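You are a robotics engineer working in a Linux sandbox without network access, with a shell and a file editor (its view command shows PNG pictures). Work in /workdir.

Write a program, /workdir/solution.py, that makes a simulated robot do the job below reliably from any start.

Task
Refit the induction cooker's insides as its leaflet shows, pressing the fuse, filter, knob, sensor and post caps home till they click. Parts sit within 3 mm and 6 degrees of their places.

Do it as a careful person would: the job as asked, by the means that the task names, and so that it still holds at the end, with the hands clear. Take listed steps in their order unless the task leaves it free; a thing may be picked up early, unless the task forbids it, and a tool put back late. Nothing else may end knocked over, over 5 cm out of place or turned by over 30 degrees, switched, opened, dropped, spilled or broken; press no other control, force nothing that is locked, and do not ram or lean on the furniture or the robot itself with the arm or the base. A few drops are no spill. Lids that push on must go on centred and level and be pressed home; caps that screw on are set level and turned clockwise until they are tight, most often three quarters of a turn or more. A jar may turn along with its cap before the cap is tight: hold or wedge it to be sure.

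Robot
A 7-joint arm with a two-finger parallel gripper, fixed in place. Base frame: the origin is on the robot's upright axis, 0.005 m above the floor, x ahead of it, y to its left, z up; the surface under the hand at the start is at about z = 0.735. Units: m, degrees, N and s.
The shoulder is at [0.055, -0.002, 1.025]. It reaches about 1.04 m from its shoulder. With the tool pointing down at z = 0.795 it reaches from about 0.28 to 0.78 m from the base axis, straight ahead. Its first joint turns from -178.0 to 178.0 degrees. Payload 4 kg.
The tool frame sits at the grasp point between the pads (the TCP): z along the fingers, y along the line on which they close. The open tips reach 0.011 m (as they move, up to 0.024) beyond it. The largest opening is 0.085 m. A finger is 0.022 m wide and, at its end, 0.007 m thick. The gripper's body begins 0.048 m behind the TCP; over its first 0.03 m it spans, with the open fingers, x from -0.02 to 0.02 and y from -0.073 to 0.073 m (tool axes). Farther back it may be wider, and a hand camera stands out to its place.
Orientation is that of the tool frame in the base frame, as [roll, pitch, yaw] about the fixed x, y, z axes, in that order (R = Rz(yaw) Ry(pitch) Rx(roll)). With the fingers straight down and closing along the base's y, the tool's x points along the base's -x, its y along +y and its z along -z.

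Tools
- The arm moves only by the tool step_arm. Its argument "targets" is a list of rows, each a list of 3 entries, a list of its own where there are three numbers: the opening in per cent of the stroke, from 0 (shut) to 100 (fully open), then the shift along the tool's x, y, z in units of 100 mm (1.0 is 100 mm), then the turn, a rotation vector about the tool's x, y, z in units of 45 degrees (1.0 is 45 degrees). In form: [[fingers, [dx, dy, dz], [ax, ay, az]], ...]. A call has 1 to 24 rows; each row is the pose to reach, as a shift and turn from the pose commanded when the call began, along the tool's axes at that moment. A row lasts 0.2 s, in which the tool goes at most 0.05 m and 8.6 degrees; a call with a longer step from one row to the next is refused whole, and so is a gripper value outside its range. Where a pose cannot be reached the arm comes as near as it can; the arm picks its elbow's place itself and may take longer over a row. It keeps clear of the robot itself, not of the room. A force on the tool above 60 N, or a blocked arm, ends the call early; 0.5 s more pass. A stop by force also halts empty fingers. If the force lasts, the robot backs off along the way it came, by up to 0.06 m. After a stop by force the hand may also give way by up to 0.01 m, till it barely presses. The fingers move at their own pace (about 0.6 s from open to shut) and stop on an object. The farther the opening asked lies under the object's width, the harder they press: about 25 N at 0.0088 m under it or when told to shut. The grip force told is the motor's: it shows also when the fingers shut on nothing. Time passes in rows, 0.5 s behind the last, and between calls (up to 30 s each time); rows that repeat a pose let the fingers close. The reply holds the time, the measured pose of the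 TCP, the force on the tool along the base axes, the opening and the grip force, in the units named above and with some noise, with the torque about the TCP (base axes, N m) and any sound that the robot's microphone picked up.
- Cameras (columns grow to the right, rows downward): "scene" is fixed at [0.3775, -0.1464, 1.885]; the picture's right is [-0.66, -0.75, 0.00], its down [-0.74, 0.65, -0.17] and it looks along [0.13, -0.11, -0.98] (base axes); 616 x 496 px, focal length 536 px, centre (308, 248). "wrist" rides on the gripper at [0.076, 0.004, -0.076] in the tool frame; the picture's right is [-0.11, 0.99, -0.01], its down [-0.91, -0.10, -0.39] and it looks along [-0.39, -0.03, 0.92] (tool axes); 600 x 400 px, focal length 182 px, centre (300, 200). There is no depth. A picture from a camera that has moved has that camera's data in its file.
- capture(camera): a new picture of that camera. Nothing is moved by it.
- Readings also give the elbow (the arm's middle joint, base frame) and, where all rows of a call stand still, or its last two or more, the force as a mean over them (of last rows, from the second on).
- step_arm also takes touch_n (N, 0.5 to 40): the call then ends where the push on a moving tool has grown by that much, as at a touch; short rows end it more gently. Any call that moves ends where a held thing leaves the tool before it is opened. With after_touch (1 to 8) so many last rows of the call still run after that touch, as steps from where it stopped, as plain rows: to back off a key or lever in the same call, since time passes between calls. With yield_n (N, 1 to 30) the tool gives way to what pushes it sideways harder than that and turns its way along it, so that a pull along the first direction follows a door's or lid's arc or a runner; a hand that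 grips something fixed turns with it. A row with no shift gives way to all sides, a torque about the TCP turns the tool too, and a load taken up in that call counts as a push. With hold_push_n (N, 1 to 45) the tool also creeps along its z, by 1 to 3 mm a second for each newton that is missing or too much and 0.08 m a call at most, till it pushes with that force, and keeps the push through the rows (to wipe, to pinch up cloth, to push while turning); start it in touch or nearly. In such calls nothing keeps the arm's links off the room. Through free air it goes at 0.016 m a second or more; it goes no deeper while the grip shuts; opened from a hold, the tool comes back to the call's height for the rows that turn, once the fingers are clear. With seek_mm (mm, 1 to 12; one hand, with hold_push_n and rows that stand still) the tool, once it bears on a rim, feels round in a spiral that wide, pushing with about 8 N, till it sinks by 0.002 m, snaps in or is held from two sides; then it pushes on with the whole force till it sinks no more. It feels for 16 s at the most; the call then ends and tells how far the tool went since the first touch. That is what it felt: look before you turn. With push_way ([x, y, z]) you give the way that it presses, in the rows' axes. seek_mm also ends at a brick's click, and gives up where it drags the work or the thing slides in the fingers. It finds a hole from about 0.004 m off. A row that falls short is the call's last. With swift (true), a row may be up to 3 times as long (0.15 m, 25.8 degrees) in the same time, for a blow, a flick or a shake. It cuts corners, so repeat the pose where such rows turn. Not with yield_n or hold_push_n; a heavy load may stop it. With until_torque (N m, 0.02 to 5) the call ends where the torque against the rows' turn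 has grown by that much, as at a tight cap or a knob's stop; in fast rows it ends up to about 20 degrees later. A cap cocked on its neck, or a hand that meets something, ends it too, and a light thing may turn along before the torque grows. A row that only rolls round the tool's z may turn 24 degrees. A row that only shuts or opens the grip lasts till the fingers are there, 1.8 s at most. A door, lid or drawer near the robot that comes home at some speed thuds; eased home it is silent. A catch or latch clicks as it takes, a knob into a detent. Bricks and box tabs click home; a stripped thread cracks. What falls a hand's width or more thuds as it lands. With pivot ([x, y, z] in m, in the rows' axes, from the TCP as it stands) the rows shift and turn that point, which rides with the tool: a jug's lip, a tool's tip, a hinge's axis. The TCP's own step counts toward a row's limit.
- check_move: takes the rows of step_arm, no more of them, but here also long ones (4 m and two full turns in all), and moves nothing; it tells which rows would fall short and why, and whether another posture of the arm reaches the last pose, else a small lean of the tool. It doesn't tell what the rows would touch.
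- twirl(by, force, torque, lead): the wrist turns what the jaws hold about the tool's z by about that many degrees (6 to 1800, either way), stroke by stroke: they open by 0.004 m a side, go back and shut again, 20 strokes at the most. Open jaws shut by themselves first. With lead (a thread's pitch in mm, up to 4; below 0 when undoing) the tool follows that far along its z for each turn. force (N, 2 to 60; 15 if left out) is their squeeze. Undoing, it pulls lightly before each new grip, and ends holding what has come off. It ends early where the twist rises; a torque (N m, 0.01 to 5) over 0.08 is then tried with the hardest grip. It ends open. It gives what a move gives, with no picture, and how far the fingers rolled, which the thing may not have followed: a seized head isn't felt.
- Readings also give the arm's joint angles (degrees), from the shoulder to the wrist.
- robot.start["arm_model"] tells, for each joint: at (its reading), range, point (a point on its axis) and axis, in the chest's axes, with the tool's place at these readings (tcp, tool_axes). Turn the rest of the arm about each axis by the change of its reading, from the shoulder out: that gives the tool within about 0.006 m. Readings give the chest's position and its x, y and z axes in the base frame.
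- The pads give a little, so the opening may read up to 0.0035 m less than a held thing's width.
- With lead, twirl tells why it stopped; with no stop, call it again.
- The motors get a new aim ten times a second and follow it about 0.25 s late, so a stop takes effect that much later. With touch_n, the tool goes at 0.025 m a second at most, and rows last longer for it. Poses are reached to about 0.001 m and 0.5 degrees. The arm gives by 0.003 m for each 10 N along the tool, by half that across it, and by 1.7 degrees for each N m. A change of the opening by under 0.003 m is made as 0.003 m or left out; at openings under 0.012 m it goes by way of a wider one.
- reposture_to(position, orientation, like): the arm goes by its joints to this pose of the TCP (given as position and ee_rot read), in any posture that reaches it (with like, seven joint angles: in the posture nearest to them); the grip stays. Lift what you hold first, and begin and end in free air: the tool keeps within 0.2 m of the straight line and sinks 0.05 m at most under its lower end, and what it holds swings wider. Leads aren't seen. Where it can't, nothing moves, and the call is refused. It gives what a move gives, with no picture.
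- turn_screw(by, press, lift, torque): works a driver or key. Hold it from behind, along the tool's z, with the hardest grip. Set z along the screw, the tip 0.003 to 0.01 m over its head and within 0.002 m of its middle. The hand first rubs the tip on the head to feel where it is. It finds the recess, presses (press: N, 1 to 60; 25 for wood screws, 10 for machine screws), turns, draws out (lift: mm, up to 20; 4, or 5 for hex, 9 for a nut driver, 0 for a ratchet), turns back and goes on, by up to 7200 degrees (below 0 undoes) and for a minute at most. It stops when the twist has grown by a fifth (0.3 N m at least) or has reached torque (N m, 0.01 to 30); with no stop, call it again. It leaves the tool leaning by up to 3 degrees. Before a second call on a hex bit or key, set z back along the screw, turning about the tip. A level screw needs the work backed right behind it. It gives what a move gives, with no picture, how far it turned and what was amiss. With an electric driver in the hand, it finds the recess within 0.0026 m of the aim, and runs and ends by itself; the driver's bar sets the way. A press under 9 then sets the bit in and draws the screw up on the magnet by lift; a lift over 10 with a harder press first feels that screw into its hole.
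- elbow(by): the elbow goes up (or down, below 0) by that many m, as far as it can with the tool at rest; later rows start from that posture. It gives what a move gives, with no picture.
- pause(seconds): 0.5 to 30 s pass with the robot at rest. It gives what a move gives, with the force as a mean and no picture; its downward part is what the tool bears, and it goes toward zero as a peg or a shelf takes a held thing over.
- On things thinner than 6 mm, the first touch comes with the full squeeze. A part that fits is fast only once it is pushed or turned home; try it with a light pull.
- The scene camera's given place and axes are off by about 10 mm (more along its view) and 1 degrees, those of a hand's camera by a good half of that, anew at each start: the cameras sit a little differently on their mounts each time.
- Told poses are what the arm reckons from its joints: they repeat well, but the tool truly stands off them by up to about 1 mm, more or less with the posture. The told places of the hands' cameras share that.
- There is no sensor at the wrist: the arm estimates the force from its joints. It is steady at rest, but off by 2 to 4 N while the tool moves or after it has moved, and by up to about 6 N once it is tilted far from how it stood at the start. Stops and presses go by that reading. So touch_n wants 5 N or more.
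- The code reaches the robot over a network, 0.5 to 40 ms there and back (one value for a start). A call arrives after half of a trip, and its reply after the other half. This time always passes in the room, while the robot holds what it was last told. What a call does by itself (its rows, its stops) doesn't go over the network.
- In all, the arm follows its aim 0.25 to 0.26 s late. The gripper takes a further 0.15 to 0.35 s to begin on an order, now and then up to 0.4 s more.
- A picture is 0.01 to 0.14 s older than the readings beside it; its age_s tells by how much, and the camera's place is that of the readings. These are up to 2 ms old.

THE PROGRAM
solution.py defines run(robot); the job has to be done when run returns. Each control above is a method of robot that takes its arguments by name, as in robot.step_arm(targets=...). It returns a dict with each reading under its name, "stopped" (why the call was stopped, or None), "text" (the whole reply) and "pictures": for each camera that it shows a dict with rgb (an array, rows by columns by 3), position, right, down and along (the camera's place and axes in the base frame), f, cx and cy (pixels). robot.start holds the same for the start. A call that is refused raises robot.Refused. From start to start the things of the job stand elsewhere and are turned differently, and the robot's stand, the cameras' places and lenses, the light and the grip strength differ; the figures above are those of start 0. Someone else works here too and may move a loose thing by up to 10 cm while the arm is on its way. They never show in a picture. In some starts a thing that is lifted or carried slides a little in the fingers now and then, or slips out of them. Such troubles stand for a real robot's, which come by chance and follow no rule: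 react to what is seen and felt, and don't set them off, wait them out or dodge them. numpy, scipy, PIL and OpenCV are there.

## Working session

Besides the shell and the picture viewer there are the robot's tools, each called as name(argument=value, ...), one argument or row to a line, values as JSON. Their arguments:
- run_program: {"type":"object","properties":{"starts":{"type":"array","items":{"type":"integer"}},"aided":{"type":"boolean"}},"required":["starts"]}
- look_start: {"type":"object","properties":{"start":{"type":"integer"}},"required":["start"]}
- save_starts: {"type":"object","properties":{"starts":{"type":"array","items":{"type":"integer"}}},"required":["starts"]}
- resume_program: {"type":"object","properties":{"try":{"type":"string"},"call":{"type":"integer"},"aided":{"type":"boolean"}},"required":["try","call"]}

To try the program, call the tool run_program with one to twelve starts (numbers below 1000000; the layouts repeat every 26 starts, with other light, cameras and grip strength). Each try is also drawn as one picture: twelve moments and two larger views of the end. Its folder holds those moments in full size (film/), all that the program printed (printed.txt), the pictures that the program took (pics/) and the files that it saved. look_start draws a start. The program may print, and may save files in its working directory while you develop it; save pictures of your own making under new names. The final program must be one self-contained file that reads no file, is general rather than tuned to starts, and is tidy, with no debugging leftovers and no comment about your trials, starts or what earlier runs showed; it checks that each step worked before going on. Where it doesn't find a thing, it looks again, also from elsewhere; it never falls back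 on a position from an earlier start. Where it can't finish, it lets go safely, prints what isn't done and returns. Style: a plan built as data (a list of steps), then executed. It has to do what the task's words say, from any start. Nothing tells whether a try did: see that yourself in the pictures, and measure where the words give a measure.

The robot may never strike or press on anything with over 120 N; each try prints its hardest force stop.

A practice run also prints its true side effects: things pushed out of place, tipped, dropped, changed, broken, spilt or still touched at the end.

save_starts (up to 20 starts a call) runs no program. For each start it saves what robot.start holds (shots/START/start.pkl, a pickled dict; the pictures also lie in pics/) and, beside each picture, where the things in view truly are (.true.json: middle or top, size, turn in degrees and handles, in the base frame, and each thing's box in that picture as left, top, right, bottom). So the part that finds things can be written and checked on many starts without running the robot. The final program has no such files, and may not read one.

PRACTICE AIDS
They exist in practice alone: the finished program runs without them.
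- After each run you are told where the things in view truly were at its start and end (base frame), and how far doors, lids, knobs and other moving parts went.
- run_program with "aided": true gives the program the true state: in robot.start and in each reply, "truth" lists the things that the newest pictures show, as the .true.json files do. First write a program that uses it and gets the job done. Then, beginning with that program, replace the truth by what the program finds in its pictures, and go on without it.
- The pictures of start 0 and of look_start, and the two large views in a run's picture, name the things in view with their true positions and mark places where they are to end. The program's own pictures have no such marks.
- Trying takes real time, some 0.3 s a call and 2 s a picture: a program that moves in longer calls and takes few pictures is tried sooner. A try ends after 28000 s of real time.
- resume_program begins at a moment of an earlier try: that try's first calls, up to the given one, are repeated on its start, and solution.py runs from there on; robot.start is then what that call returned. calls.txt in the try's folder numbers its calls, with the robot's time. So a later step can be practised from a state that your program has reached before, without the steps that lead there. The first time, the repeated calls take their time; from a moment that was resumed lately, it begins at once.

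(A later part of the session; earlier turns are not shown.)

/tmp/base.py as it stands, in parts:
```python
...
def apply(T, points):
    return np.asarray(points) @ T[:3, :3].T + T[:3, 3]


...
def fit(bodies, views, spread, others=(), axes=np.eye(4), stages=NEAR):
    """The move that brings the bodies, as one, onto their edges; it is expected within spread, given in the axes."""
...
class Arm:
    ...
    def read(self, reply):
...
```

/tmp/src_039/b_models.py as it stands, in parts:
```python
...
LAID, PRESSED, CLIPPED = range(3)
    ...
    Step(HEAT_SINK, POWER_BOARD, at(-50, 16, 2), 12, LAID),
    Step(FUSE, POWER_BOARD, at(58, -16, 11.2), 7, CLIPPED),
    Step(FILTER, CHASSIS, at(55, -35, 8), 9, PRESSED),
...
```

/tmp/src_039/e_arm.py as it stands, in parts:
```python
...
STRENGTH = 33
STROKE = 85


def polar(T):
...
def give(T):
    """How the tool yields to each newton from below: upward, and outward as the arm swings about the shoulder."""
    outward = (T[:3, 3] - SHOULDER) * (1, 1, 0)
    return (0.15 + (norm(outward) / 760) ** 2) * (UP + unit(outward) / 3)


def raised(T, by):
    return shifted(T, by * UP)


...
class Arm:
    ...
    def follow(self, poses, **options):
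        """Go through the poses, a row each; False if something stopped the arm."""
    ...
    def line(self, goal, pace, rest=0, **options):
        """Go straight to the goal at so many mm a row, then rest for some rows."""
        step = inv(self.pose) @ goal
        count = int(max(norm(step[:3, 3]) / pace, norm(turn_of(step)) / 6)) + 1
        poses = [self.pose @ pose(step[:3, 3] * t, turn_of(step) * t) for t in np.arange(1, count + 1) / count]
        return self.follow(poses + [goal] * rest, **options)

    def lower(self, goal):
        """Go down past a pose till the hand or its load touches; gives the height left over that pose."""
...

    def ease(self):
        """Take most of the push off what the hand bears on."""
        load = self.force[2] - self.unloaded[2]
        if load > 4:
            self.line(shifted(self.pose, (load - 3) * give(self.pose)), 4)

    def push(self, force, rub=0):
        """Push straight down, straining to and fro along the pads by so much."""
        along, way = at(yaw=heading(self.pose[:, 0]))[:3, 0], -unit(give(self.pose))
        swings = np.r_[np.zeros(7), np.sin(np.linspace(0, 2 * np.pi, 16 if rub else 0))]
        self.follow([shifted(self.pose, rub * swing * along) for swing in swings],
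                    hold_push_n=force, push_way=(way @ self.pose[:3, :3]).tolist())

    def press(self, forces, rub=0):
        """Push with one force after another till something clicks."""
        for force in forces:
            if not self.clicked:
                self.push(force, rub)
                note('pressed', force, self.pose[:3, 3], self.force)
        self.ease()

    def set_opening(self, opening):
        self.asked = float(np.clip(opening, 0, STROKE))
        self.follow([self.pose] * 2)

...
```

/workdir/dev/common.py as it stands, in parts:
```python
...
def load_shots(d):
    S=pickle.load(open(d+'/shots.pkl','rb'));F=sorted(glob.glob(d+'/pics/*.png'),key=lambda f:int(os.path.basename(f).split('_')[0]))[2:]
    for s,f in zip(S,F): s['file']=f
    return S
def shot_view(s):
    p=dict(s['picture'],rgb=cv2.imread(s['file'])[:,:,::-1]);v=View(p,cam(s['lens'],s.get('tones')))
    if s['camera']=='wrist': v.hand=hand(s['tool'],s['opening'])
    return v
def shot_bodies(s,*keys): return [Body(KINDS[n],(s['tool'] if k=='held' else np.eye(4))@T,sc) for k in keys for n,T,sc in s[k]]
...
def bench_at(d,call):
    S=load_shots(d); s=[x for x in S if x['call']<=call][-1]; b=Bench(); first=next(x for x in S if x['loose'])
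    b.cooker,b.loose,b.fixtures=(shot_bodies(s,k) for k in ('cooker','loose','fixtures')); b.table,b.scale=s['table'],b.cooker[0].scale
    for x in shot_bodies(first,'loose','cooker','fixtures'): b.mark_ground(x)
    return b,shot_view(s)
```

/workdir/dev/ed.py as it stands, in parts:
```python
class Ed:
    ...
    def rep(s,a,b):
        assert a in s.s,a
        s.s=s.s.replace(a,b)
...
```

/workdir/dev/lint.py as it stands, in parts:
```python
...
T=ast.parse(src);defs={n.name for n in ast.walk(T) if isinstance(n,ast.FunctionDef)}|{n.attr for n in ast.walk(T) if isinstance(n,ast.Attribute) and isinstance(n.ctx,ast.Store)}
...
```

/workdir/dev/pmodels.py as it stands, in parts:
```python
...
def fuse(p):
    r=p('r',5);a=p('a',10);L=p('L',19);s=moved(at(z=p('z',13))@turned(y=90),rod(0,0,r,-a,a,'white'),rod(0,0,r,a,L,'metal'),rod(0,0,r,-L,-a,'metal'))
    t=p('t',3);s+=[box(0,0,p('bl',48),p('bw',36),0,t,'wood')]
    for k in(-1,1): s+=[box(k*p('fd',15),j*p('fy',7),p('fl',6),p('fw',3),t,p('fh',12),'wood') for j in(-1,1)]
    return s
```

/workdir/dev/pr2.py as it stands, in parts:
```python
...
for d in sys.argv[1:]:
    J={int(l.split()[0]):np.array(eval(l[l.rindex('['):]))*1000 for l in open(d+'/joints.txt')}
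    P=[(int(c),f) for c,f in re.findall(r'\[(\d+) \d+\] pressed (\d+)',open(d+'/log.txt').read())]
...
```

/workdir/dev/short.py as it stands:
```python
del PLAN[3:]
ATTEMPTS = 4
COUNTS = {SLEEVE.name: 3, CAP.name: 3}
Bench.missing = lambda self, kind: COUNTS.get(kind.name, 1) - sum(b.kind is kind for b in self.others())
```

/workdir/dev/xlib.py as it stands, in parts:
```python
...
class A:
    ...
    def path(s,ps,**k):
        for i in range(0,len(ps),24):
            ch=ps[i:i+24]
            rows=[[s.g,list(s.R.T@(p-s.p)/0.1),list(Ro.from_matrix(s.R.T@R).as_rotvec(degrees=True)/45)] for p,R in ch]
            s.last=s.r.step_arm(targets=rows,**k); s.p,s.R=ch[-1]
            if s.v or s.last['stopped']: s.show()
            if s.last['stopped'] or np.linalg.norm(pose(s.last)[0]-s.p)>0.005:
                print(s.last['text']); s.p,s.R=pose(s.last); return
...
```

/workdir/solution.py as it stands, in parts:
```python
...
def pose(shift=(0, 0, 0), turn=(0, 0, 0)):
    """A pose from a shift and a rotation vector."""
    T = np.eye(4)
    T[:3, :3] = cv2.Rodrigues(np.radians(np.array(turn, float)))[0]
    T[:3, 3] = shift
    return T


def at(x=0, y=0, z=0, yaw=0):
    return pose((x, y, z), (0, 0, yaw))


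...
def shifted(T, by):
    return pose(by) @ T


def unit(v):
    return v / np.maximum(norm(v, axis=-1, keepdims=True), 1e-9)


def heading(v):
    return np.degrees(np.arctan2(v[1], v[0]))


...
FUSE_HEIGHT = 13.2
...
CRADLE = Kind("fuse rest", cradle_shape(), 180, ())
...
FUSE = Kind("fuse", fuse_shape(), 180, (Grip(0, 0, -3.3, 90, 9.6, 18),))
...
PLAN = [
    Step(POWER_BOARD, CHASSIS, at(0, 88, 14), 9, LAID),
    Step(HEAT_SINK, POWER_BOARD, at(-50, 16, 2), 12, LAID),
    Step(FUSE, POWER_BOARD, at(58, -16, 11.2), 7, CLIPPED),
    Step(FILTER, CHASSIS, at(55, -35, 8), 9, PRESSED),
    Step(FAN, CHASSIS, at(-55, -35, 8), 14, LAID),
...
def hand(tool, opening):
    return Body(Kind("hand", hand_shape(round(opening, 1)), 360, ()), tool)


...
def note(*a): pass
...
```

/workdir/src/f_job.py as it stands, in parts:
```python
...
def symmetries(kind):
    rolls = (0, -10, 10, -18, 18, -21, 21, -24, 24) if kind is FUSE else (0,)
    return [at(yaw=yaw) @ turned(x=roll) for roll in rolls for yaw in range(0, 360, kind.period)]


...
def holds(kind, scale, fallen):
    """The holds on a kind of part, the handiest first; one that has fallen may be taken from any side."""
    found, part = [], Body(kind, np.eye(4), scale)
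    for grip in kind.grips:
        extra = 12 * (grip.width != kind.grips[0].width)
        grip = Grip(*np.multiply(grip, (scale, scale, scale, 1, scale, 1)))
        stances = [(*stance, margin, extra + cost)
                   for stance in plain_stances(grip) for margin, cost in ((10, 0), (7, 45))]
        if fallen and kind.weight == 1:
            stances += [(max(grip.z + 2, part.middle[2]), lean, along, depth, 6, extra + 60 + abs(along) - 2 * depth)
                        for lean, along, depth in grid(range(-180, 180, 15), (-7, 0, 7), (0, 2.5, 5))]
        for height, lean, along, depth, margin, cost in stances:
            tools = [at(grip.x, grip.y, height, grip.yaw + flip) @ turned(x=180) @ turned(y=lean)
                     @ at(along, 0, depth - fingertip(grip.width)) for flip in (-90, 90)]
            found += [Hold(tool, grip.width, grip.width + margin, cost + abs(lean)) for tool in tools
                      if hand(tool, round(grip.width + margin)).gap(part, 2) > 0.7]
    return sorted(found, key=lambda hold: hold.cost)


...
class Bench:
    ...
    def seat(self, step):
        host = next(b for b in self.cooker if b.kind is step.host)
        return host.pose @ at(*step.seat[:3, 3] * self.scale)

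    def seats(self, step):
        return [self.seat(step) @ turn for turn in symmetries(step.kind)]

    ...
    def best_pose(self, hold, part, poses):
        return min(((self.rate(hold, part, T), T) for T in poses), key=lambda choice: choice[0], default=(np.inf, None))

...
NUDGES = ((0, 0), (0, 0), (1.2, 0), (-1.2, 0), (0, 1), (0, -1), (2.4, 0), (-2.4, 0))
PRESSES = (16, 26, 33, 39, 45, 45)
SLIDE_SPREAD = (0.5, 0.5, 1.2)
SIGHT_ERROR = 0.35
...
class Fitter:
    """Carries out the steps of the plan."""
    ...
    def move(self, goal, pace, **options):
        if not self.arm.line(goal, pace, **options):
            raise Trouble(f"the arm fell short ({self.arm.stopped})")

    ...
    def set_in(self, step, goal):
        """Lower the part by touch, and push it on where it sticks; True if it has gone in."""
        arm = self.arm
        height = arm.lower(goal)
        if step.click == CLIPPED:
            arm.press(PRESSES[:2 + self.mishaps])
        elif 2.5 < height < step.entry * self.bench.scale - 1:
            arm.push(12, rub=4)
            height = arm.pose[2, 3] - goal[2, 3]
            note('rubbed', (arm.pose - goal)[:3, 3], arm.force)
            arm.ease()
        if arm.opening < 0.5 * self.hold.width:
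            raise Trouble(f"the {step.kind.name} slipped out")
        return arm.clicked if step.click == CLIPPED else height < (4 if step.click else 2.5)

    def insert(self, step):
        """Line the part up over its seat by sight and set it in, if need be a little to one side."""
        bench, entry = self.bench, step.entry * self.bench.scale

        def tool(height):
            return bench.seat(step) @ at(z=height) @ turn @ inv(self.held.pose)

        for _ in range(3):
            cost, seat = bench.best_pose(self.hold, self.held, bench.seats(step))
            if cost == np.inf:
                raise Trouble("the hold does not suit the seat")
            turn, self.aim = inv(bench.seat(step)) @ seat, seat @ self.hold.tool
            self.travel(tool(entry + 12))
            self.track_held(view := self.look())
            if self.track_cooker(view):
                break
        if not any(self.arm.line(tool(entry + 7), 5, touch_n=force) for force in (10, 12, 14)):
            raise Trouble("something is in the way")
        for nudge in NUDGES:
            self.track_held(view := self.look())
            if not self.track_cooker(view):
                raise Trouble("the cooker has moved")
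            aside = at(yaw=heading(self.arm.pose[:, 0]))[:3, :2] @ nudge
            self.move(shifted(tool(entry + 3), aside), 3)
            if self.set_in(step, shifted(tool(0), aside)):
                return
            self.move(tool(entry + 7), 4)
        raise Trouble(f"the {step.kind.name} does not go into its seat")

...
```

```bash
cd /workdir && export OMP_NUM_THREADS=1 && python3 - <<'E'
import sys; sys.path.insert(0,'dev')
from ed import Ed
with Ed('src/e_arm.py') as e:
    e.rep('''    def push(self, force, rub=0):
        """Push straight down, straining to and fro along the pads by so much."""
        along, way = at(yaw=heading(self.pose[:, 0]))[:3, 0], -unit(give(self.pose))
        swings = np.r_[np.zeros(7), np.sin(np.linspace(0, 2 * np.pi, 16 if rub else 0))]
        self.follow([shifted(self.pose, rub * swing * along) for swing in swings],
                    hold_push_n=force, push_way=(way @ self.pose[:3, :3]).tolist())
''','''    def bear_down(self, force, shifts):
        """Keep up a push straight down through these shifts."""
        way = -unit(give(self.pose)) @ self.pose[:3, :3]
        self.follow([shifted(self.pose, shift) for shift in shifts], hold_push_n=force, push_way=way.tolist())

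    def push(self, force, rub=0):
        """Push straight down, straining to and fro along the pads by so much."""
        swings = np.r_[np.zeros(7), np.sin(np.linspace(0, 2 * np.pi, 16 if rub else 0))]
        self.bear_down(force, np.outer(rub * swings, at(yaw=heading(self.pose[:, 0]))[:3, 0]))
''')
    e.rep('''    def set_opening(self, opening):
''','''    def shove_and_press(self, shift, force):
        """Slide what the hand bears on by a level shift, as far as this force takes it, and press it down there."""
        start, way, asked, gone = self.pose, unit(shift), 0, 0
        while asked < 50 and gone < norm(shift) and (self.unloaded - self.force) @ way < force and not self.clicked:
            self.bear_down(force / 2, [3 * way] * 5)
            asked, gone = asked + 3, (self.pose - start)[:3, 3] @ way
            note('shoved', asked, gone, self.pose[2, 3], (self.unloaded - self.force) @ way)
        self.press(PRESSES[:3])
        self.line(shifted(self.pose, ((self.pose - start)[:3, 3] @ way - asked) * way), 4)
        note('relaxed', (self.pose - start)[:3, 3] @ way, self.force - self.unloaded)

    def set_opening(self, opening):
''')
with Ed('src/f_job.py') as e:
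    e.rep("PRESSES = (16, 26, 33, 39, 45, 45)\n", "# Lengthwise shoves for a fuse that rides on an end stop of its clips: how far, and how hard.\nSHOVES = ((4, 15), (-10, 15), (10, 26), (-10, 26))\n")
    e.rep('''            arm.press(PRESSES[:2 + self.mishaps])
''','''            arm.press(PRESSES[:2 + self.mishaps])
            for length, force in SHOVES:  # pulling it back out of the clips could lift the board
                if height < 8 and not arm.clicked:
                    arm.shove_and_press(length * self.bench.seat(step)[:3, 0], force)
''')
with Ed('src/e_arm.py') as e:
    e.rep("STROKE = 85\n", "STROKE = 85\nPRESSES = (16, 26, 33, 39, 45, 45)\n")
E
cat > dev/bs.sh <<'E'
cd /workdir; sh dev/build.sh >/dev/null; cat dev/short.py >> solution.py
cat >> solution.py <<F
OFF = [$1]
_set_in = Fitter.set_in
def set_in(self, step, goal):
    if step.kind is FUSE and OFF:
        d = OFF.pop(0) * self.bench.seat(step)[:3, 0]
        self.arm.line(shifted(raised(self.arm.pose, 5), d), 3); self.arm.line(shifted(raised(goal, 10), d), 3)
        goal = shifted(goal, d)
    return _set_in(self, step, goal)
Fitter.set_in = set_in
F
E
cat > dev/fz.sh <<'E'
for r in "$@"; do echo == $r; awk '/===== fuse/{p=1} /===== filter/{p=0} p' $r/log.txt | awk '/lowered/{p=1} p' | sed -E 's/^\[[0-9]+ [0-9]+\] //' | awk '/^shoved/{printf "%s:%.1f/%.0fN ", $2,$3,$5; s=1; next} /^pressed/{printf "P%s z%s ", $2, $6; s=1; next} {if(s)print ""; s=0; print}' | cut -c1-250; done
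E
sh dev/bs.sh 1.8
```

```text
(no output)
```

run_program(
  starts=[14314,52,61],
  aided=true,
)

```text
start 14314: the program ran to its end; ended at 456 s after 262 calls; force stops 0; side effects: none; picture: runs/052_start14314/film.png
truly, at the start (base frame, m): cooker chassis middle [0.475, -0.413, 0.766], turned -137.0 degrees; power board middle [0.788, -0.347, 0.751], turned 113.0 degrees; heat sink middle [0.606, -0.287, 0.749], turned 27.0 degrees; cooling fan middle [0.672, -0.178, 0.746], turned -108.0 degrees; display board middle [0.505, -0.135, 0.746], turned -109.0 degrees; induction coil middle [0.259, -0.671, 0.746], turned -122.0 degrees; blue sleeve middle [0.124, -0.546, 0.751], turned 154.0 degrees; blue sleeve middle [0.395, -0.716, 0.751], turned -51.0 degrees; blue sleeve middle [0.545, -0.227, 0.751], turned 67.0 degrees; ceramic fuse middle [0.371, -0.229, 0.75], turned -23.0 degrees; mains filter middle [0.294, -0.311, 0.749], turned 30.0 degrees; red dial knob middle [0.62, -0.086, 0.744], turned -26.0 degrees; heat sensor middle [0.278, -0.495, 0.746], turned -7.0 degrees; green post cap middle [0.133, -0.481, 0.744], turned -173.0 degrees; green post cap middle [0.077, -0.597, 0.744], turned -36.0 degrees; green post cap middle [0.2, -0.556, 0.744], turned -161.0 degrees
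truly, at the end (base frame, m): cooker chassis middle [0.483, -0.404, 0.766], turned -136.0 degrees; power board middle [0.543, -0.466, 0.764], turned -136.0 degrees; heat sink middle [0.588, -0.443, 0.765], turned 44.0 degrees; cooling fan middle [0.685, -0.105, 0.746], turned -113.0 degrees; display board middle [0.505, -0.135, 0.746], turned -109.0 degrees; induction coil middle [0.259, -0.671, 0.746], turned -122.0 degrees; blue sleeve middle [0.124, -0.546, 0.751], turned 154.0 degrees; blue sleeve middle [0.395, -0.716, 0.751], turned -51.0 degrees; blue sleeve middle [0.545, -0.227, 0.751], turned 67.0 degrees; ceramic fuse middle [0.492, -0.494, 0.762], turned 44.0 degrees; mains filter middle [0.294, -0.311, 0.749], turned 30.0 degrees; red dial knob middle [0.62, -0.086, 0.744], turned -26.0 degrees; heat sensor middle [0.278, -0.495, 0.746], turned -7.0 degrees; green post cap middle [0.133, -0.481, 0.744], turned -173.0 degrees; green post cap middle [0.077, -0.597, 0.744], turned -36.0 degrees; green post cap middle [0.2, -0.556, 0.744], turned -161.0 degrees
Mishap: the cooker has moved.
All parts are fitted.

start 52: the program ran to its end; ended at 659 s after 417 calls; force stops 0; side effects: none; picture: runs/052_start52/film.png
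truly, at the start (base frame, m): cooker chassis middle [0.476, -0.34, 0.768], turned -131.0 degrees; power board middle [0.776, -0.272, 0.75], turned -131.0 degrees; heat sink middle [0.624, -0.158, 0.749], turned 41.0 degrees; cooling fan middle [0.71, -0.165, 0.745], turned 71.0 degrees; display board middle [0.559, -0.072, 0.746], turned -129.0 degrees; induction coil middle [0.387, -0.653, 0.745], turned 39.0 degrees; blue sleeve middle [0.304, -0.433, 0.75], turned 13.0 degrees; blue sleeve middle [0.264, -0.387, 0.75], turned -106.0 degrees; blue sleeve middle [0.251, -0.553, 0.75], turned 167.0 degrees; ceramic fuse middle [0.786, -0.06, 0.749], turned -100.0 degrees; mains filter middle [0.682, -0.093, 0.748], turned 33.0 degrees; red dial knob middle [0.191, -0.557, 0.743], turned -71.0 degrees; heat sensor middle [0.729, 0.078, 0.745], turned 133.0 degrees; green post cap middle [0.314, -0.793, 0.743], turned -67.0 degrees; green post cap middle [0.242, -0.612, 0.743], turned 168.0 degrees; green post cap middle [0.273, -0.511, 0.743], turned 155.0 degrees
truly, at the end (base frame, m): cooker chassis middle [0.468, -0.346, 0.768], turned -129.0 degrees; power board middle [0.541, -0.406, 0.765], turned -129.0 degrees; heat sink middle [0.588, -0.375, 0.767], turned 51.0 degrees; cooling fan middle [0.71, -0.165, 0.745], turned 71.0 degrees; display board middle [0.559, -0.072, 0.746], turned -129.0 degrees; induction coil middle [0.387, -0.653, 0.745], turned 39.0 degrees; blue sleeve middle [0.304, -0.433, 0.75], turned 13.0 degrees; blue sleeve middle [0.264, -0.387, 0.75], turned -106.0 degrees; blue sleeve middle [0.251, -0.553, 0.75], turned 167.0 degrees; ceramic fuse middle [0.489, -0.443, 0.764], turned 51.0 degrees; mains filter middle [0.682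, -0.093, 0.748], turned 33.0 degrees; red dial knob middle [0.191, -0.557, 0.743], turned -71.0 degrees; heat sensor middle [0.729, 0.078, 0.745], turned 133.0 degrees; green post cap middle [0.314, -0.793, 0.743], turned -67.0 degrees; green post cap middle [0.242, -0.612, 0.743], turned 168.0 degrees; green post cap middle [0.273, -0.511, 0.743], turned 155.0 degrees
All parts are fitted.

start 61: the program ran to its end; ended at 273 s after 158 calls; force stops 0; side effects: none; picture: runs/052_start61/film.png
truly, at the start (base frame, m): cooker chassis middle [0.409, -0.356, 0.765], turned 36.0 degrees; power board middle [0.666, -0.252, 0.748], turned -126.0 degrees; heat sink middle [0.723, -0.057, 0.746], turned -53.0 degrees; cooling fan middle [0.627, 0.009, 0.743], turned -23.0 degrees; display board middle [0.459, -0.08, 0.743], turned -138.0 degrees; induction coil middle [0.244, -0.689, 0.743], turned 109.0 degrees; blue sleeve middle [0.029, -0.678, 0.748], turned 0.0 degrees; blue sleeve middle [0.541, -0.14, 0.748], turned -49.0 degrees; blue sleeve middle [0.131, -0.521, 0.748], turned 155.0 degrees; ceramic fuse middle [0.658, -0.079, 0.747], turned 49.0 degrees; mains filter middle [-0.035, -0.594, 0.746], turned -58.0 degrees; red dial knob middle [0.06, -0.527, 0.741], turned -163.0 degrees; heat sensor middle [0.112, -0.607, 0.743], turned 100.0 degrees; green post cap middle [0.562, -0.249, 0.741], turned 103.0 degrees; green post cap middle [0.062, -0.489, 0.741], turned -10.0 degrees; green post cap middle [0.104, -0.442, 0.741], turned 177.0 degrees
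truly, at the end (base frame, m): cooker chassis middle [0.41, -0.352, 0.765], turned 36.0 degrees; power board middle [0.356, -0.276, 0.762], turned 36.0 degrees; heat sink middle [0.304, -0.293, 0.764], turned 36.0 degrees; cooling fan middle [0.627, 0.009, 0.743], turned -23.0 degrees; display board middle [0.459, -0.08, 0.743], turned -138.0 degrees; induction coil middle [0.244, -0.689, 0.743], turned 109.0 degrees; blue sleeve middle [0.029, -0.678, 0.748], turned 0.0 degrees; blue sleeve middle [0.541, -0.14, 0.748], turned -49.0 degrees; blue sleeve middle [0.131, -0.521, 0.748], turned 155.0 degrees; ceramic fuse middle [0.416, -0.254, 0.761], turned 36.0 degrees; mains filter middle [-0.035, -0.594, 0.746], turned -58.0 degrees; red dial knob middle [0.06, -0.527, 0.741], turned -163.0 degrees; heat sensor middle [0.112, -0.607, 0.743], turned 100.0 degrees; green post cap middle [0.562, -0.249, 0.741], turned 103.0 degrees; green post cap middle [0.062, -0.489, 0.741], turned -10.0 degrees; green post cap middle [0.104, -0.442, 0.741], turned 177.0 degrees
All parts are fitted.
```

```bash
cd /workdir && sh dev/fz.sh runs/052_*
```

```text
== runs/052_start14314
lowered [0.   0.15 4.81] 0.800
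P16 z785.9] P26 z785.8] 3:0.1/5N 6:0.2/8N 9:0.4/10N 12:6.4/8N P16 z785.8] P26 z785.7] P33 z785.7] 
relaxed 9.977 [1.5 2.6 5.1]
3:1.2/-2N 6:4.2/-2N 9:5.5/0N 12:7.0/2N 15:7.1/5N 18:7.1/8N 21:7.2/10N 24:10.3/10N P16 z784.3] P26 z784.1] P33 z784.2] 
relaxed 12.932 [1.  2.7 2.8]
3:0.8/5N 6:1.1/7N 9:1.2/10N 12:1.4/13N 15:1.5/15N 18:2.7/18N 21:3.5/19N 24:6.6/19N 27:28.3/1N P16 z784.1] P26 z780.7] P33 z780.5] 
relaxed 29.282 [1.  0.6 2.3]
3:0.1/1N 6:0.1/3N 9:0.1/6N 12:0.6/9N 15:0.9/12N 18:1.0/14N 21:5.3/14N 24:5.5/17N 27:11.6/12N P16 z783.1] P26 z783.1] P33 z783. 
relaxed 18.526 [-0.3  0.7  3.8]
held -7.481 2.998 0.355 0.499 9.300 (array([-0.2 , -0.22,  2.32]), 32)
cooker [ 2.89  3.15 -0.12] 1.837 0.174 0.181
cooker [ 9.27  8.7  -0.26] 1.659 0.347 0.557
TROUBLE the cooker has moved
aside [-16.41 545.08 771.66  91.41 -29.89  -0.74] [0. 0. 1.]
   >> step_arm {'touch_n': 8} stopped in row 22:  {}
lowered [ 0.12  0.09 -0.76] 1.000
cooker [-0.07  0.27 -0.08] -0.005 0.502
seated [-0.46  0.96  2.01] 2.055 0.097 0.433 0.424
cooker [-0.21 -0.01  0.27] -0.036 0.616
seated [ 0.21  0.15 -3.31] 4.940 0.156 0.327 0.265
inspect [1.43 0.83 0.59] [ 0.43 -1.6  -0.01] [-0. -0.  1.] (array([0.57, 0.6 , 0.19]), 1)
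examine [1.42 0.81 0.62] [-0.  0.  1.] (array([0.46, 0.9 , 0.16]), 1)
hold 87.564 18 ((np.float64(9.305709624068324), np.float64(19.305709624068324), 30), array([-16.64, 544.85, 765.09, -87.64, -29.97,  -1.24]))
track [ 580.44 -161.83  741.84] 0.684
track [ 580.51 -161.94  741.84] 0.651
track [ 580.63 -161.73  741.84] 0.590
width 9.300 9.306
held 1.480 2.654 0.447 0.485 9.300 (array([ 1.49, -0.27,  0.05]), 10)
cooker [-0.34 -0.2  -0.29] -0.097 0.617
held -0.504 0.377 0.459 0.485 9.300 (array([ 0.15, -0.23,  0.36]), 11)
cooker [ 0.25 -0.16 -0.12] -0.042 0.571
   >> step_arm {'touch_n': 8} stopped in row 12:  {}
lowered [-0.16  0.11  3.34] -1.900
   >> step_arm {'hold_push_n': 16} None {'heard': 'snap'}
P16 z785.4] 
cooker [ 0.22  0.3  -0.14] 0.009 0.573
seated [ 0.06 -0.05 -0.05] 1.090 0.823 0.649 0.637
== runs/052_start52
lowered [-0.45  0.09  4.78] 0.200
P16 z789.1] P26 z786.9] 3:0.2/3N 6:1.1/5N 9:3.7/5N 12:7.2/6N P16 z786.7] P26 z786.6] P33 z786.5] 
relaxed 10.012 [ 0.4  0.8 -0.8]
3:0.2/3N 6:1.5/4N 9:2.5/7N 12:5.5/8N 15:8.0/9N 18:11.8/8N P16 z786.2] P26 z786.2] P33 z786.1] 
relaxed 14.599 [-2.7  0.1  0.7]
3:0.3/2N 6:0.4/4N 9:1.3/6N 12:4.1/8N 15:7.3/8N 18:10.3/7N P16 z785.6] P26 z785.6] P33 z785.5] 
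relaxed 15.026 [ 2.1 -0.7  0.9]
3:0.1/2N 6:1.5/5N 9:1.5/8N 12:4.6/8N 15:8.6/8N 18:9.7/8N 21:16.6/5N P16 z785.1] P26 z785.1] P33 z785.1] 
relaxed 16.535 [-1.7  0.   1.9]
held 1.396 5.741 0.611 0.525 10.100 (array([-0.45, -0.35,  2.6 ]), 6)
cooker [1.02 3.06 0.02] 0.793 0.373 0.514
   >> step_arm {'touch_n': 8} stopped in row 13:  {}
lowered [-0.33 -0.08  2.64] 1.900
P16 z785.3] P26 z785. 3:1.2/3N 6:1.3/5N 9:3.8/7N 12:5.9/8N P16 z785.2] P26 z785.2] P33 z785.1] 
relaxed 9.268 [0.1 1.9 0.7]
3:0.3/2N 6:1.4/5N 9:4.0/5N 12:6.3/6N 15:11.5/4N P16 z785. P26 z785. P33 z784.9] 
relaxed 11.534 [-0.9  1.6  2.4]
3:0.3/3N 6:0.9/5N 9:1.2/8N 12:5.2/9N 15:7.7/9N 18:11.2/7N P16 z784.5] P26 z784.4] P33 z784.3] 
relaxed 15.383 [1.5 1.8 0.1]
3:0.2/1N 6:0.8/2N 9:1.7/5N 12:4.2/7N 15:8.6/6N 18:10.7/9N P16 z784.2] P26 z784.2] P33 z784.1] 
relaxed 14.112 [-1.2  0.9  2.9]
held 2.920 6.617 0.584 0.525 10.400 (array([-0.1 , -0.54,  3.66]), 6)
cooker [0.15 0.45 0.02] 0.450 0.575
   >> step_arm {'touch_n': 8} stopped in row 11:  {}
lowered [0.14 1.06 4.9 ] 0.000
P16 z784.4] P26 z784.2] 3:1.1/3N 6:2.0/5N 9:4.6/6N P16 z784.4] P26 z784.3] P33 z784.2] 
relaxed 8.809 [0.4 3.8 0.2]
3:0.1/2N 6:1.8/4N 9:4.0/6N 12:6.8/6N 15:9.6/6N 18:13.0/6N P16 z783.9] P26 z783.8] P33 z783.7] 
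relaxed 14.120 [-0.7  0.5  2. ]
3:1.3/2N 6:1.3/5N 9:4.2/7N 12:6.9/8N 15:9.4/8N 18:12.4/8N P16 z783.5] P26 z783.5] P33 z783.4] 
relaxed 18.331 [ 1.8  2.3 -1.2]
3:0.2/1N 6:1.2/4N 9:1.6/7N 12:4.3/7N 15:7.9/6N 18:10.5/8N P16 z782.7] P26 z781.7] P33 z781.4] 
relaxed 14.130 [-1.2  0.2  0.9]
held 1.184 2.393 0.583 0.525 10.400 (array([-0.4 , -0.25,  1.93]), 2)
cooker [-0.68 -1.3  -0.15] 0.221 0.590
   >> step_arm {'touch_n': 8} stopped in row 13:  {}
lowered [-0.66  0.05  2.76] -0.500
P16 z783.7] P26 z781.8] 3:0.6/3N 6:2.6/5N 9:5.2/6N P16 z781.7] P26 z781.6] P33 z781.5] 
relaxed 7.342 [ 0.4  2.6 -0.5]
3:0.8/1N 6:2.5/4N 9:4.2/5N 12:7.7/4N 15:10.6/5N P16 z781.8] P26 z781.6] P33 z781.5] 
relaxed 11.309 [-1.5 -0.2  2.7]
3:0.6/1N 6:1.3/5N 9:1.3/8N 12:4.9/7N 15:8.0/7N 18:11.2/7N P16 z781.9] P26 z781.8] P33 z781.7] 
relaxed 16.583 [ 1.3  1.8 -1.3]
3:0.5/1N 6:2.0/4N 9:3.9/5N 12:6.8/6N 15:9.6/6N 18:12.3/7N P16 z781.3] P26 z781.1] P33 z781.1] 
relaxed 16.274 [-0.1  0.2  0.4]
held 0.735 0.860 0.550 0.525 10.400 (array([ 0.18, -0.48,  1.56]), 1)
cooker [-0.28 -0.86  0.06] 0.309 0.594
   >> step_arm {'touch_n': 8} stopped in row 7:  {}
lowered [-1.34 -0.16  9.7 ] -0.600
P16 z784.2] P26 z781.5] 
held 1.262 1.641 0.572 0.525 10.400 (array([-0.08, -0.65,  2.08]), 1)
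cooker [-1.86 -0.8   0.08] -0.198 0.579
   >> step_arm {'touch_n': 8} stopped in row 11:  {}
lowered [-0.47  0.12  3.62] 1.000
P16 z784.3] P26 z781.8] 3:0.0/1N 6:3.2/1N 9:6.0/1N P16 z781.7] P26 z781.6] P33 z781.5] 
relaxed 7.512 [-2.1  1.2  0.6]
3:1.3/4N 6:1.3/6N 9:5.5/8N 12:6.8/9N 15:10.5/9N P16 z781.7] P26 z781.5] P33 z781.3] 
relaxed 12.714 [-3.6 -1.  -0.6]
3:1.3/-1N 6:1.3/2N 9:3.7/3N 12:7.2/4N 15:10.0/5N 18:12.2/4N P16 z781.6] P26 z781.6] P33 z781.4] 
relaxed 18.414 [-0.7  1.  -1. ]
3:-0.3/3N 6:1.1/6N 9:2.2/9N 12:4.2/10N 15:8.4/9N 18:11.0/11N P16 z781.4] P26 z781.2] P33 z781.1] 
relaxed 15.571 [-3.8 -1.9  1.9]
held -1.175 1.923 0.428 0.525 10.400 (array([-1.15, -0.47,  1.01]), 2)
cooker [-2.15 -1.47 -0.07] 0.585 0.487
   >> step_arm {'touch_n': 8} stopped in row 8:  {}
lowered [ 0.01 -0.28 10.41] -0.100
P16 z782.7] P26 z781.6] 
held 0.432 0.509 0.614 0.525 10.400 (array([-0.5 , -0.65,  1.81]), 1)
cooker [-2.31 -1.03  0.02] -0.215 0.589
   >> step_arm {'touch_n': 8} stopped in row 12:  {}
lowered [-0.45  0.02  3.1 ] -1.900
P16 z783.9] P26 z781.3] 3:0.4/4N 6:1.6/6N 9:4.6/6N P16 z781.5] 
   >> step_arm {'hold_push_n': 26} None {'heard': 'snap'}
P26 z781.3] 
relaxed 5.779 [ 1.6  3.  -2.1]
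cooker [-2.67 -3.73 -0.1 ] -0.116 0.397 0.562
seated [0.56 0.62 0.04] 3.123 0.832 0.672 0.662
== runs/052_start61
lowered [-0.47 -0.57  4.89] 0.800
P16 z787.1] P26 z784.6] 3:1.1/5N 6:4.2/3N P16 z784.7] P26 z784.6] P33 z784.6] 
relaxed 4.315 [ 0.6 -1.7  3.3]
3:0.9/3N 6:2.9/6N 9:5.5/5N 12:8.0/6N 15:10.9/6N P16 z784.6] P26 z784.6] P33 z784.3] 
relaxed 10.633 [-0.9  0.1  5.6]
3:0.9/5N 6:2.3/6N 9:5.2/10N 
   >> step_arm {'hold_push_n': 13.0} None {'heard': 'snap'}
12:7.6/10N 
relaxed 9.295 [-1.  -1.8  2.9]
cooker [0.57 3.37 0.03] -0.443 0.676
seated [ 0.18  0.47 -0.04] 1.586 0.752 0.691 0.664
```

```bash
cd /workdir && cat > dev/fu6.py <<'E'
import re,glob,sys
for pat in sys.argv[1:]:
  for d in sorted(glob.glob(pat)):
    try: t=open(d+'/log.txt').read()
    except: continue
    if '===== fuse' not in t: continue
    f=t.split('===== fuse')[1].split('=====')[0]
    out=[]
    for seg in f.split('lowered')[1:]:
        h=float(re.search(r'\[(.*?)\]',seg)[1].split()[2]); P=re.findall(r'pressed (\d+)',seg)
        out.append('%.1f%s'%(h,'+'+P[-1] if 'snap' in seg and P else '-' if P else '.'))
    print(d[5:].replace('start',''),' '.join(out),end=' | ')
E
python3 dev/fu6.py 'runs/03[0-8]_*' 'runs/040*'
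```

```text
034_40 4.5+26 | 034_41 3.0+16 | 034_42 1.3+16 | 034_49 4.6+16 | 035_40 2.8+16 | 035_42 4.0+16 | 035_50 5.2+16 | 035_51 4.3+16 | 036_40 4.0+16 | 036_42 3.9+16 | 036_51 4.7- 4.4+16 | 037_52 2.5- -0.2- 2.2- 2.0- 2.6- 2.1- 8.6- 8.5+26 | 037_53 4.9+16 | 037_54 5.2- 4.4- 4.7- 4.3- 4.2- 4.5- 4.5+26 | 037_55 4.6+16 | 037_56 5.7- 5.5- 5.7+16 | 037_57 5.0+16 | 037_58 2.9. | 037_59 -1.4+16 | 037_60 0.9. | 037_61 4.5+16 | 037_62 2.3+16 | 037_63 4.8+16 | 038_64 5.3+26 | 038_65 5.5+16 | 038_66 0.7. | 038_67 4.9+16 | 038_68 2.6+16 | 038_69 4.3+16 | 038_70 5.7+16 | 038_71 3.7+16 | 038_72 5.2+16 | 038_73 5.1+16 | 038_74 0.5. | 038_75 3.9+16 | 040_2602 6.7- 5.7- 6.7- 6.2- 6.5- 6.5- 2.6- 2.6- 13.4- 12.9- 12.3- 12.4- 11.9- 12.2- 12.2- 11.6- 1.9. 11.0- 3.4- 9.1- 3.8- 2.3- 0.7+45 | 
```

```bash
cd /workdir && export OMP_NUM_THREADS=1 && mkdir -p /tmp/src_shove && cp src/*.py /tmp/src_shove/ && cp /tmp/src_039/e_arm.py src/e_arm.py && python3 - <<'E'
import sys; sys.path.insert(0,'dev')
from ed import Ed
with Ed('src/f_job.py') as e:
    e.rep("# Lengthwise shoves for a fuse that rides on an end stop of its clips: how far, and how hard.\nSHOVES = ((4, 15), (-10, 15), (10, 26), (-10, 26))\n","PRESSES = (16, 26, 33, 39, 45, 45)\n")
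    e.rep('''            for length, force in SHOVES:  # pulling it back out of the clips could lift the board
                if height < 8 and not arm.clicked:
                    arm.shove_and_press(length * self.bench.seat(step)[:3, 0], force)
''','')
E
sh dev/final.sh >/dev/null; cmp solution.py /tmp/solution_042.py && echo back to 042
cat > dev/fu7.py <<'E'
exec(open('/workdir/dev/common.py').read())
import re
for d in sys.argv[1:]:
    txt=open(d+'/log.txt').read().split('=====')[3]; step=PLAN[2]
    call=int(re.search(r'\[(\d+) \d+\] track',txt)[1])
    b,v=bench_at(d,call)
    part=[x for x in b.loose if x.kind is step.kind][-1]; cr=[x for x in b.fixtures if x.kind is CRADLE][0]; P=cr.pose@at(z=FUSE_HEIGHT*b.scale)
    el=lambda T:np.degrees(np.arcsin(unit(T[:3,:3]@(76,0,-100))[2]))
    R=sorted((h.cost+b.best_pose(h,part,[P@T for T in symmetries(FUSE)])[0]+b.best_pose(h,part,b.seats(step))[0],el(h.tool)) for h in holds(FUSE,b.scale,False) if h.cost<45)
    f=lambda L:'%.0f@%.0f'%L[0] if L else '-'
    print(d.split('start')[1],'used %.0f'%el(v.hand.pose),'tries',txt.count('lowered'),'high',f([r for r in R if r[1]>50]),'low',f([r for r in R if r[1]<50]),end=' | ',flush=True)
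E
python3 dev/fu7.py runs/043* runs/035_start50 runs/036_start51 runs/03[78]_*
```

```text
back to 042
14314 used 23 tries 1 high 137@83 low 125@23 | 50 used 89 tries 1 high 94@89 low 108@23 | 51 used 83 tries 2 high 108@83 low 130@29 | 52 used 73 tries 8 high 120@77 low 145@23 | 53 used 77 tries 1 high 87@77 low 115@29 | 54 used 71 tries 7 high 163@83 low inf@11 | 55 used 83 tries 1 high 133@83 low 146@23 | 56 used 89 tries 3 high 89@89 low 128@23 | 57 used 83 tries 1 high 133@83 low 140@23 | 58 used 88 tries 1 high 89@89 low 106@23 | 59 used 89 tries 1 high 93@89 low 102@23 | 60 used 89 tries 1 high 114@89 low 128@23 | 61 used 89 tries 1 high 90@89 low 135@23 | 62 used 83 tries 1 high 135@83 low inf@11 | 63 used 83 tries 1 high 92@83 low 126@29 | 64 used 82 tries 1 high 90@83 low 108@23 | 65 used 83 tries 1 high 92@83 low inf@11 | 66 used 82 tries 1 high 138@83 low 153@23 | 67 used 83 tries 1 high 95@83 low 128@23 | 68 used 83 tries 1 high 91@83 low 127@23 | 69 used 83 tries 1 high 92@83 low 105@23 | 70 used 89 tries 1 high 90@89 low 128@23 | 71 used 83 tries 1 high 93@83 low 125@29 | 72 used 89 tries 1 high 88@89 low 125@23 | 73 used 89 tries 1 high 94@89 low 96@23 | 74 used 89 tries 1 high 89@89 low 93@23 | 75 used 83 tries 1 high 98@83 low 109@23 | 
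```

```bash
cd /workdir && export OMP_NUM_THREADS=1 && cat > dev/fu8.py <<'E'
exec(open('/workdir/dev/common.py').read())
import re
for d in sys.argv[1:]:
    txt=open(d+'/log.txt').read().split('=====')[3]; S=load_shots(d); J={int(l.split()[0]):np.array(eval(l[l.rindex('['):]))*1000 for l in open(d+'/joints.txt')}
    for m in list(re.finditer(r'\[(\d+) \d+\] lowered \[(.*?)\]',txt))[:3]:
        call=int(m[1]); err=np.array(m[2].split(),float); i=max(k for k,x in enumerate(S) if x['call']<call); s,n=S[i],S[i+1]
        v=shot_view(s); B=shot_bodies(n,'cooker'); board=B[1]; k=board.scale; ax=board.pose[:3,0]; seat=apply(board.frame,(58,-16,11.2))
        (fuse,)=shot_bodies(s,'held'); level=at(yaw=heading(ax))
        ff=fit([fuse],[v],(2,.01,.5,.01,2,.01),B,level); fb=fit([board],[v],(1,1,.01,.01,.01,.3),[B[0],B[2],fuse],level)
        fpos=apply(ff.move,fuse.middle)+J[call]-s['tool'][:3,3]; db=(apply(fb.move,seat)-seat)@ax
        seg=txt[m.end():].split('lowered')[0]
        print(d.split('start')[1],'arm %.1f hand %.1f board %.1f total %.1f h %.1f'%(err@ax,(fpos-seat-err)@ax,-db,(fpos-seat)@ax-db,err[2]),'ok' if 'snap' in seg or 'pressed' not in seg else 'FAIL')
E
python3 dev/fu8.py runs/041* runs/035_start50 runs/036_start51 $(ls -d runs/03[78]_* | grep -v 't5[24]')
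```

```text
104 arm -0.3 hand 0.1 board 0.1 total -0.1 h 3.8 ok
2602 arm 0.2 hand 0.1 board -0.1 total 0.2 h 2.9 ok
52 arm 0.8 hand 0.1 board 0.1 total 1.0 h 4.3 ok
54 arm -0.0 hand 0.1 board 0.2 total 0.3 h 3.4 ok
50 arm -0.0 hand 0.2 board -0.1 total 0.2 h 5.2 ok
51 arm -0.8 hand -0.5 board -0.1 total -1.3 h 4.7 FAIL
51 arm 0.8 hand -0.0 board -1.0 total -0.2 h 4.4 ok
53 arm 0.1 hand 0.0 board 0.1 total 0.2 h 4.9 ok
55 arm 0.1 hand -0.0 board 0.1 total 0.2 h 4.6 ok
56 arm -0.6 hand -0.3 board -0.0 total -0.9 h 5.7 FAIL
56 arm -0.4 hand -0.3 board -0.5 total -1.2 h 5.5 FAIL
56 arm 0.0 hand 1.2 board -0.5 total 0.7 h 5.7 ok
57 arm -0.2 hand -0.0 board -0.1 total -0.3 h 5.0 ok
58 arm 0.2 hand -0.0 board 0.0 total 0.2 h 2.9 ok
59 arm -0.2 hand 0.1 board -0.1 total -0.2 h -1.4 ok
60 arm 0.1 hand -0.1 board -0.2 total -0.3 h 0.9 ok
61 arm 0.4 hand -0.2 board -0.4 total -0.2 h 4.5 ok
62 arm -0.7 hand 0.1 board 0.1 total -0.5 h 2.3 ok
63 arm -0.2 hand 0.2 board 0.3 total 0.3 h 4.8 ok
64 arm 0.1 hand -0.1 board 0.4 total 0.4 h 5.3 ok
65 arm 0.1 hand -0.1 board -0.1 total -0.1 h 5.5 ok
66 arm 0.3 hand 0.3 board -0.3 total 0.2 h 0.7 ok
67 arm 0.1 hand -0.0 board -0.0 total 0.1 h 4.9 ok
68 arm -0.0 hand 0.2 board -0.1 total 0.0 h 2.6 ok
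69 arm 0.1 hand -0.2 board 0.0 total -0.1 h 4.3 ok
70 arm 0.2 hand -0.3 board -0.1 total -0.2 h 5.7 ok
71 arm 0.6 hand -0.2 board 0.2 total 0.6 h 3.7 ok
72 arm 0.3 hand 0.1 board 0.0 total 0.5 h 5.2 ok
73 arm 0.1 hand -0.2 board -0.1 total -0.2 h 5.1 ok
74 arm 0.1 hand -0.4 board -0.1 total -0.4 h 0.5 ok
75 arm 0.1 hand -0.2 board 0.4 total 0.3 h 3.9 ok
```

```bash
cd /workdir && export OMP_NUM_THREADS=1 && cat > dev/fu9.py <<'E'
exec(open('/workdir/dev/common.py').read())
import re
R=[]
for d in sys.argv[1:]:
    txt=open(d+'/log.txt').read().split('=====')[3]; S=load_shots(d); J={int(l.split()[0]):np.array(eval(l[l.rindex('['):]))*1000 for l in open(d+'/joints.txt')}
    for m in list(re.finditer(r'\[(\d+) \d+\] lowered \[(.*?)\]',txt))[:8]:
        call=int(m[1]); err=np.array(m[2].split(),float); ax=S[-1]['cooker'][1][1][:3,0]; g=J[call]-err
        R.append([(J[call-k]-g)@ax for k in (3,2,1,0)]+[(J[call+1]-g)@ax])
R=np.array(R); print(R.std(0)); print(np.corrcoef(R.T)); print(R[abs(R[:,3])>.5])
for d,calls in (('runs/036_start51',3),('runs/037_start56',3)):
    txt=open(d+'/log.txt').read().split('=====')[3]; S=load_shots(d)
    for m in list(re.finditer(r'\[(\d+) \d+\] lowered',txt)):
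        s=[x for x in S if x['call']<int(m[1])][-1]; B=shot_bodies(s,'cooker'); v=shot_view(s)
        f=fit([B[1]],[v],(1,1,5,2,3,1),[B[0],B[2]]+shot_bodies(s,'held')); p=apply(B[1].frame,(58,-16,11.2)); print(d,apply(f.move,p)-p,f.support)
E
python3 dev/fu9.py runs/041* runs/035_start50 runs/036_start51 runs/03[78]_*
```

```text
[0.42 0.37 0.37 0.38 0.46]
[[1.   0.88 0.24 0.29 0.2 ]
 [0.88 1.   0.14 0.13 0.18]
 [0.24 0.14 1.   0.9  0.38]
 [0.29 0.13 0.9  1.   0.46]
 [0.2  0.18 0.38 0.46 1.  ]]
[[-0.04 -0.1   0.75  0.82  0.28]
 [-0.69 -0.59 -0.78 -0.78 -0.66]
 [-0.21  0.03  0.79  0.79  0.93]
 [ 0.07  0.51 -1.05 -1.11 -0.72]
 [ 0.87  0.87  0.9   0.93  0.91]
 [-0.62 -0.48 -0.51 -0.56 -0.54]
 [ 0.04 -0.01 -0.61 -0.68  0.23]
 [ 0.88  0.24  0.12  0.59  0.39]]
runs/036_start51 [0.12 0.08 0.54] 0.36255842580742514
runs/036_start51 [-0.12  0.1   6.42] 0.3206253708624197
runs/037_start56 [ 0.14  0.02 -0.29] 0.43349960744678556
runs/037_start56 [-0.3   0.1  -0.34] 0.42004381342300856
runs/037_start56 [-0.32 -0.43 -0.32] 0.4366981760343055
```

```bash
cd /workdir && export OMP_NUM_THREADS=1 && python3 - <<'E'
import sys; sys.path.insert(0,'dev')
from ed import Ed
with Ed('src/e_arm.py') as e:
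    e.rep('''    def ease(self):
''','''    def land(self, goal, way):
        """Lower the tool, and again while it comes down off its aim along a level way; gives the height left."""
        height = self.lower(goal)
        for _ in range(4):
            if abs((self.pose - goal)[:3, 3] @ way) > 0.35 and height > 3.3 and not self.clicked:
                self.line(raised(goal, height + 4), 3)
                height = self.lower(goal)
        return height

    def ease(self):
''')
with Ed('src/b_models.py') as e:
    e.rep("at(58, -16, 11.2), 7, CLIPPED","at(58, -16, 11.2), 5, CLIPPED")
with Ed('src/f_job.py') as e:
    e.rep('''        for height, lean, along, depth, margin, cost in stances:
''','''        for height, lean, along, depth, margin, cost in stances:
            cost += abs(lean) + 100 * (kind is FUSE and lean < 0)  # a low camera would see the fuse end on
''')
    e.rep("grip.width + margin, cost + abs(lean)) for tool","grip.width + margin, cost) for tool")
    e.rep('''        height = arm.lower(goal)
        if step.click == CLIPPED:
            arm.press(PRESSES[:2 + self.mishaps])
        elif 2.5 < height < step.entry * self.bench.scale - 1:
''','''        if step.click == CLIPPED:  # the clips' end stops leave it little room lengthwise
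            height = arm.land(goal, self.bench.seat(step)[:3, 0])
            arm.press(PRESSES[:2 + self.mishaps])
        elif 2.5 < (height := arm.lower(goal)) < step.entry * self.bench.scale - 1:
''')
    e.rep('''            self.move(tool(entry + 7), 4)
''','''            self.move(tool(entry + (3 if step.click == CLIPPED else 7)), 4)  # clips could draw the board off its pins
''')
E
sed -i 's/self.arm.line(shifted(raised(goal, 10), d), 3)/self.arm.line(shifted(raised(goal, 8), d), 3)/' dev/bs.sh; sh dev/final.sh; sh dev/bs.sh 1.3
```

```text
unused ['run']
no such attr set() unused attr {'run', '__init__'}
```

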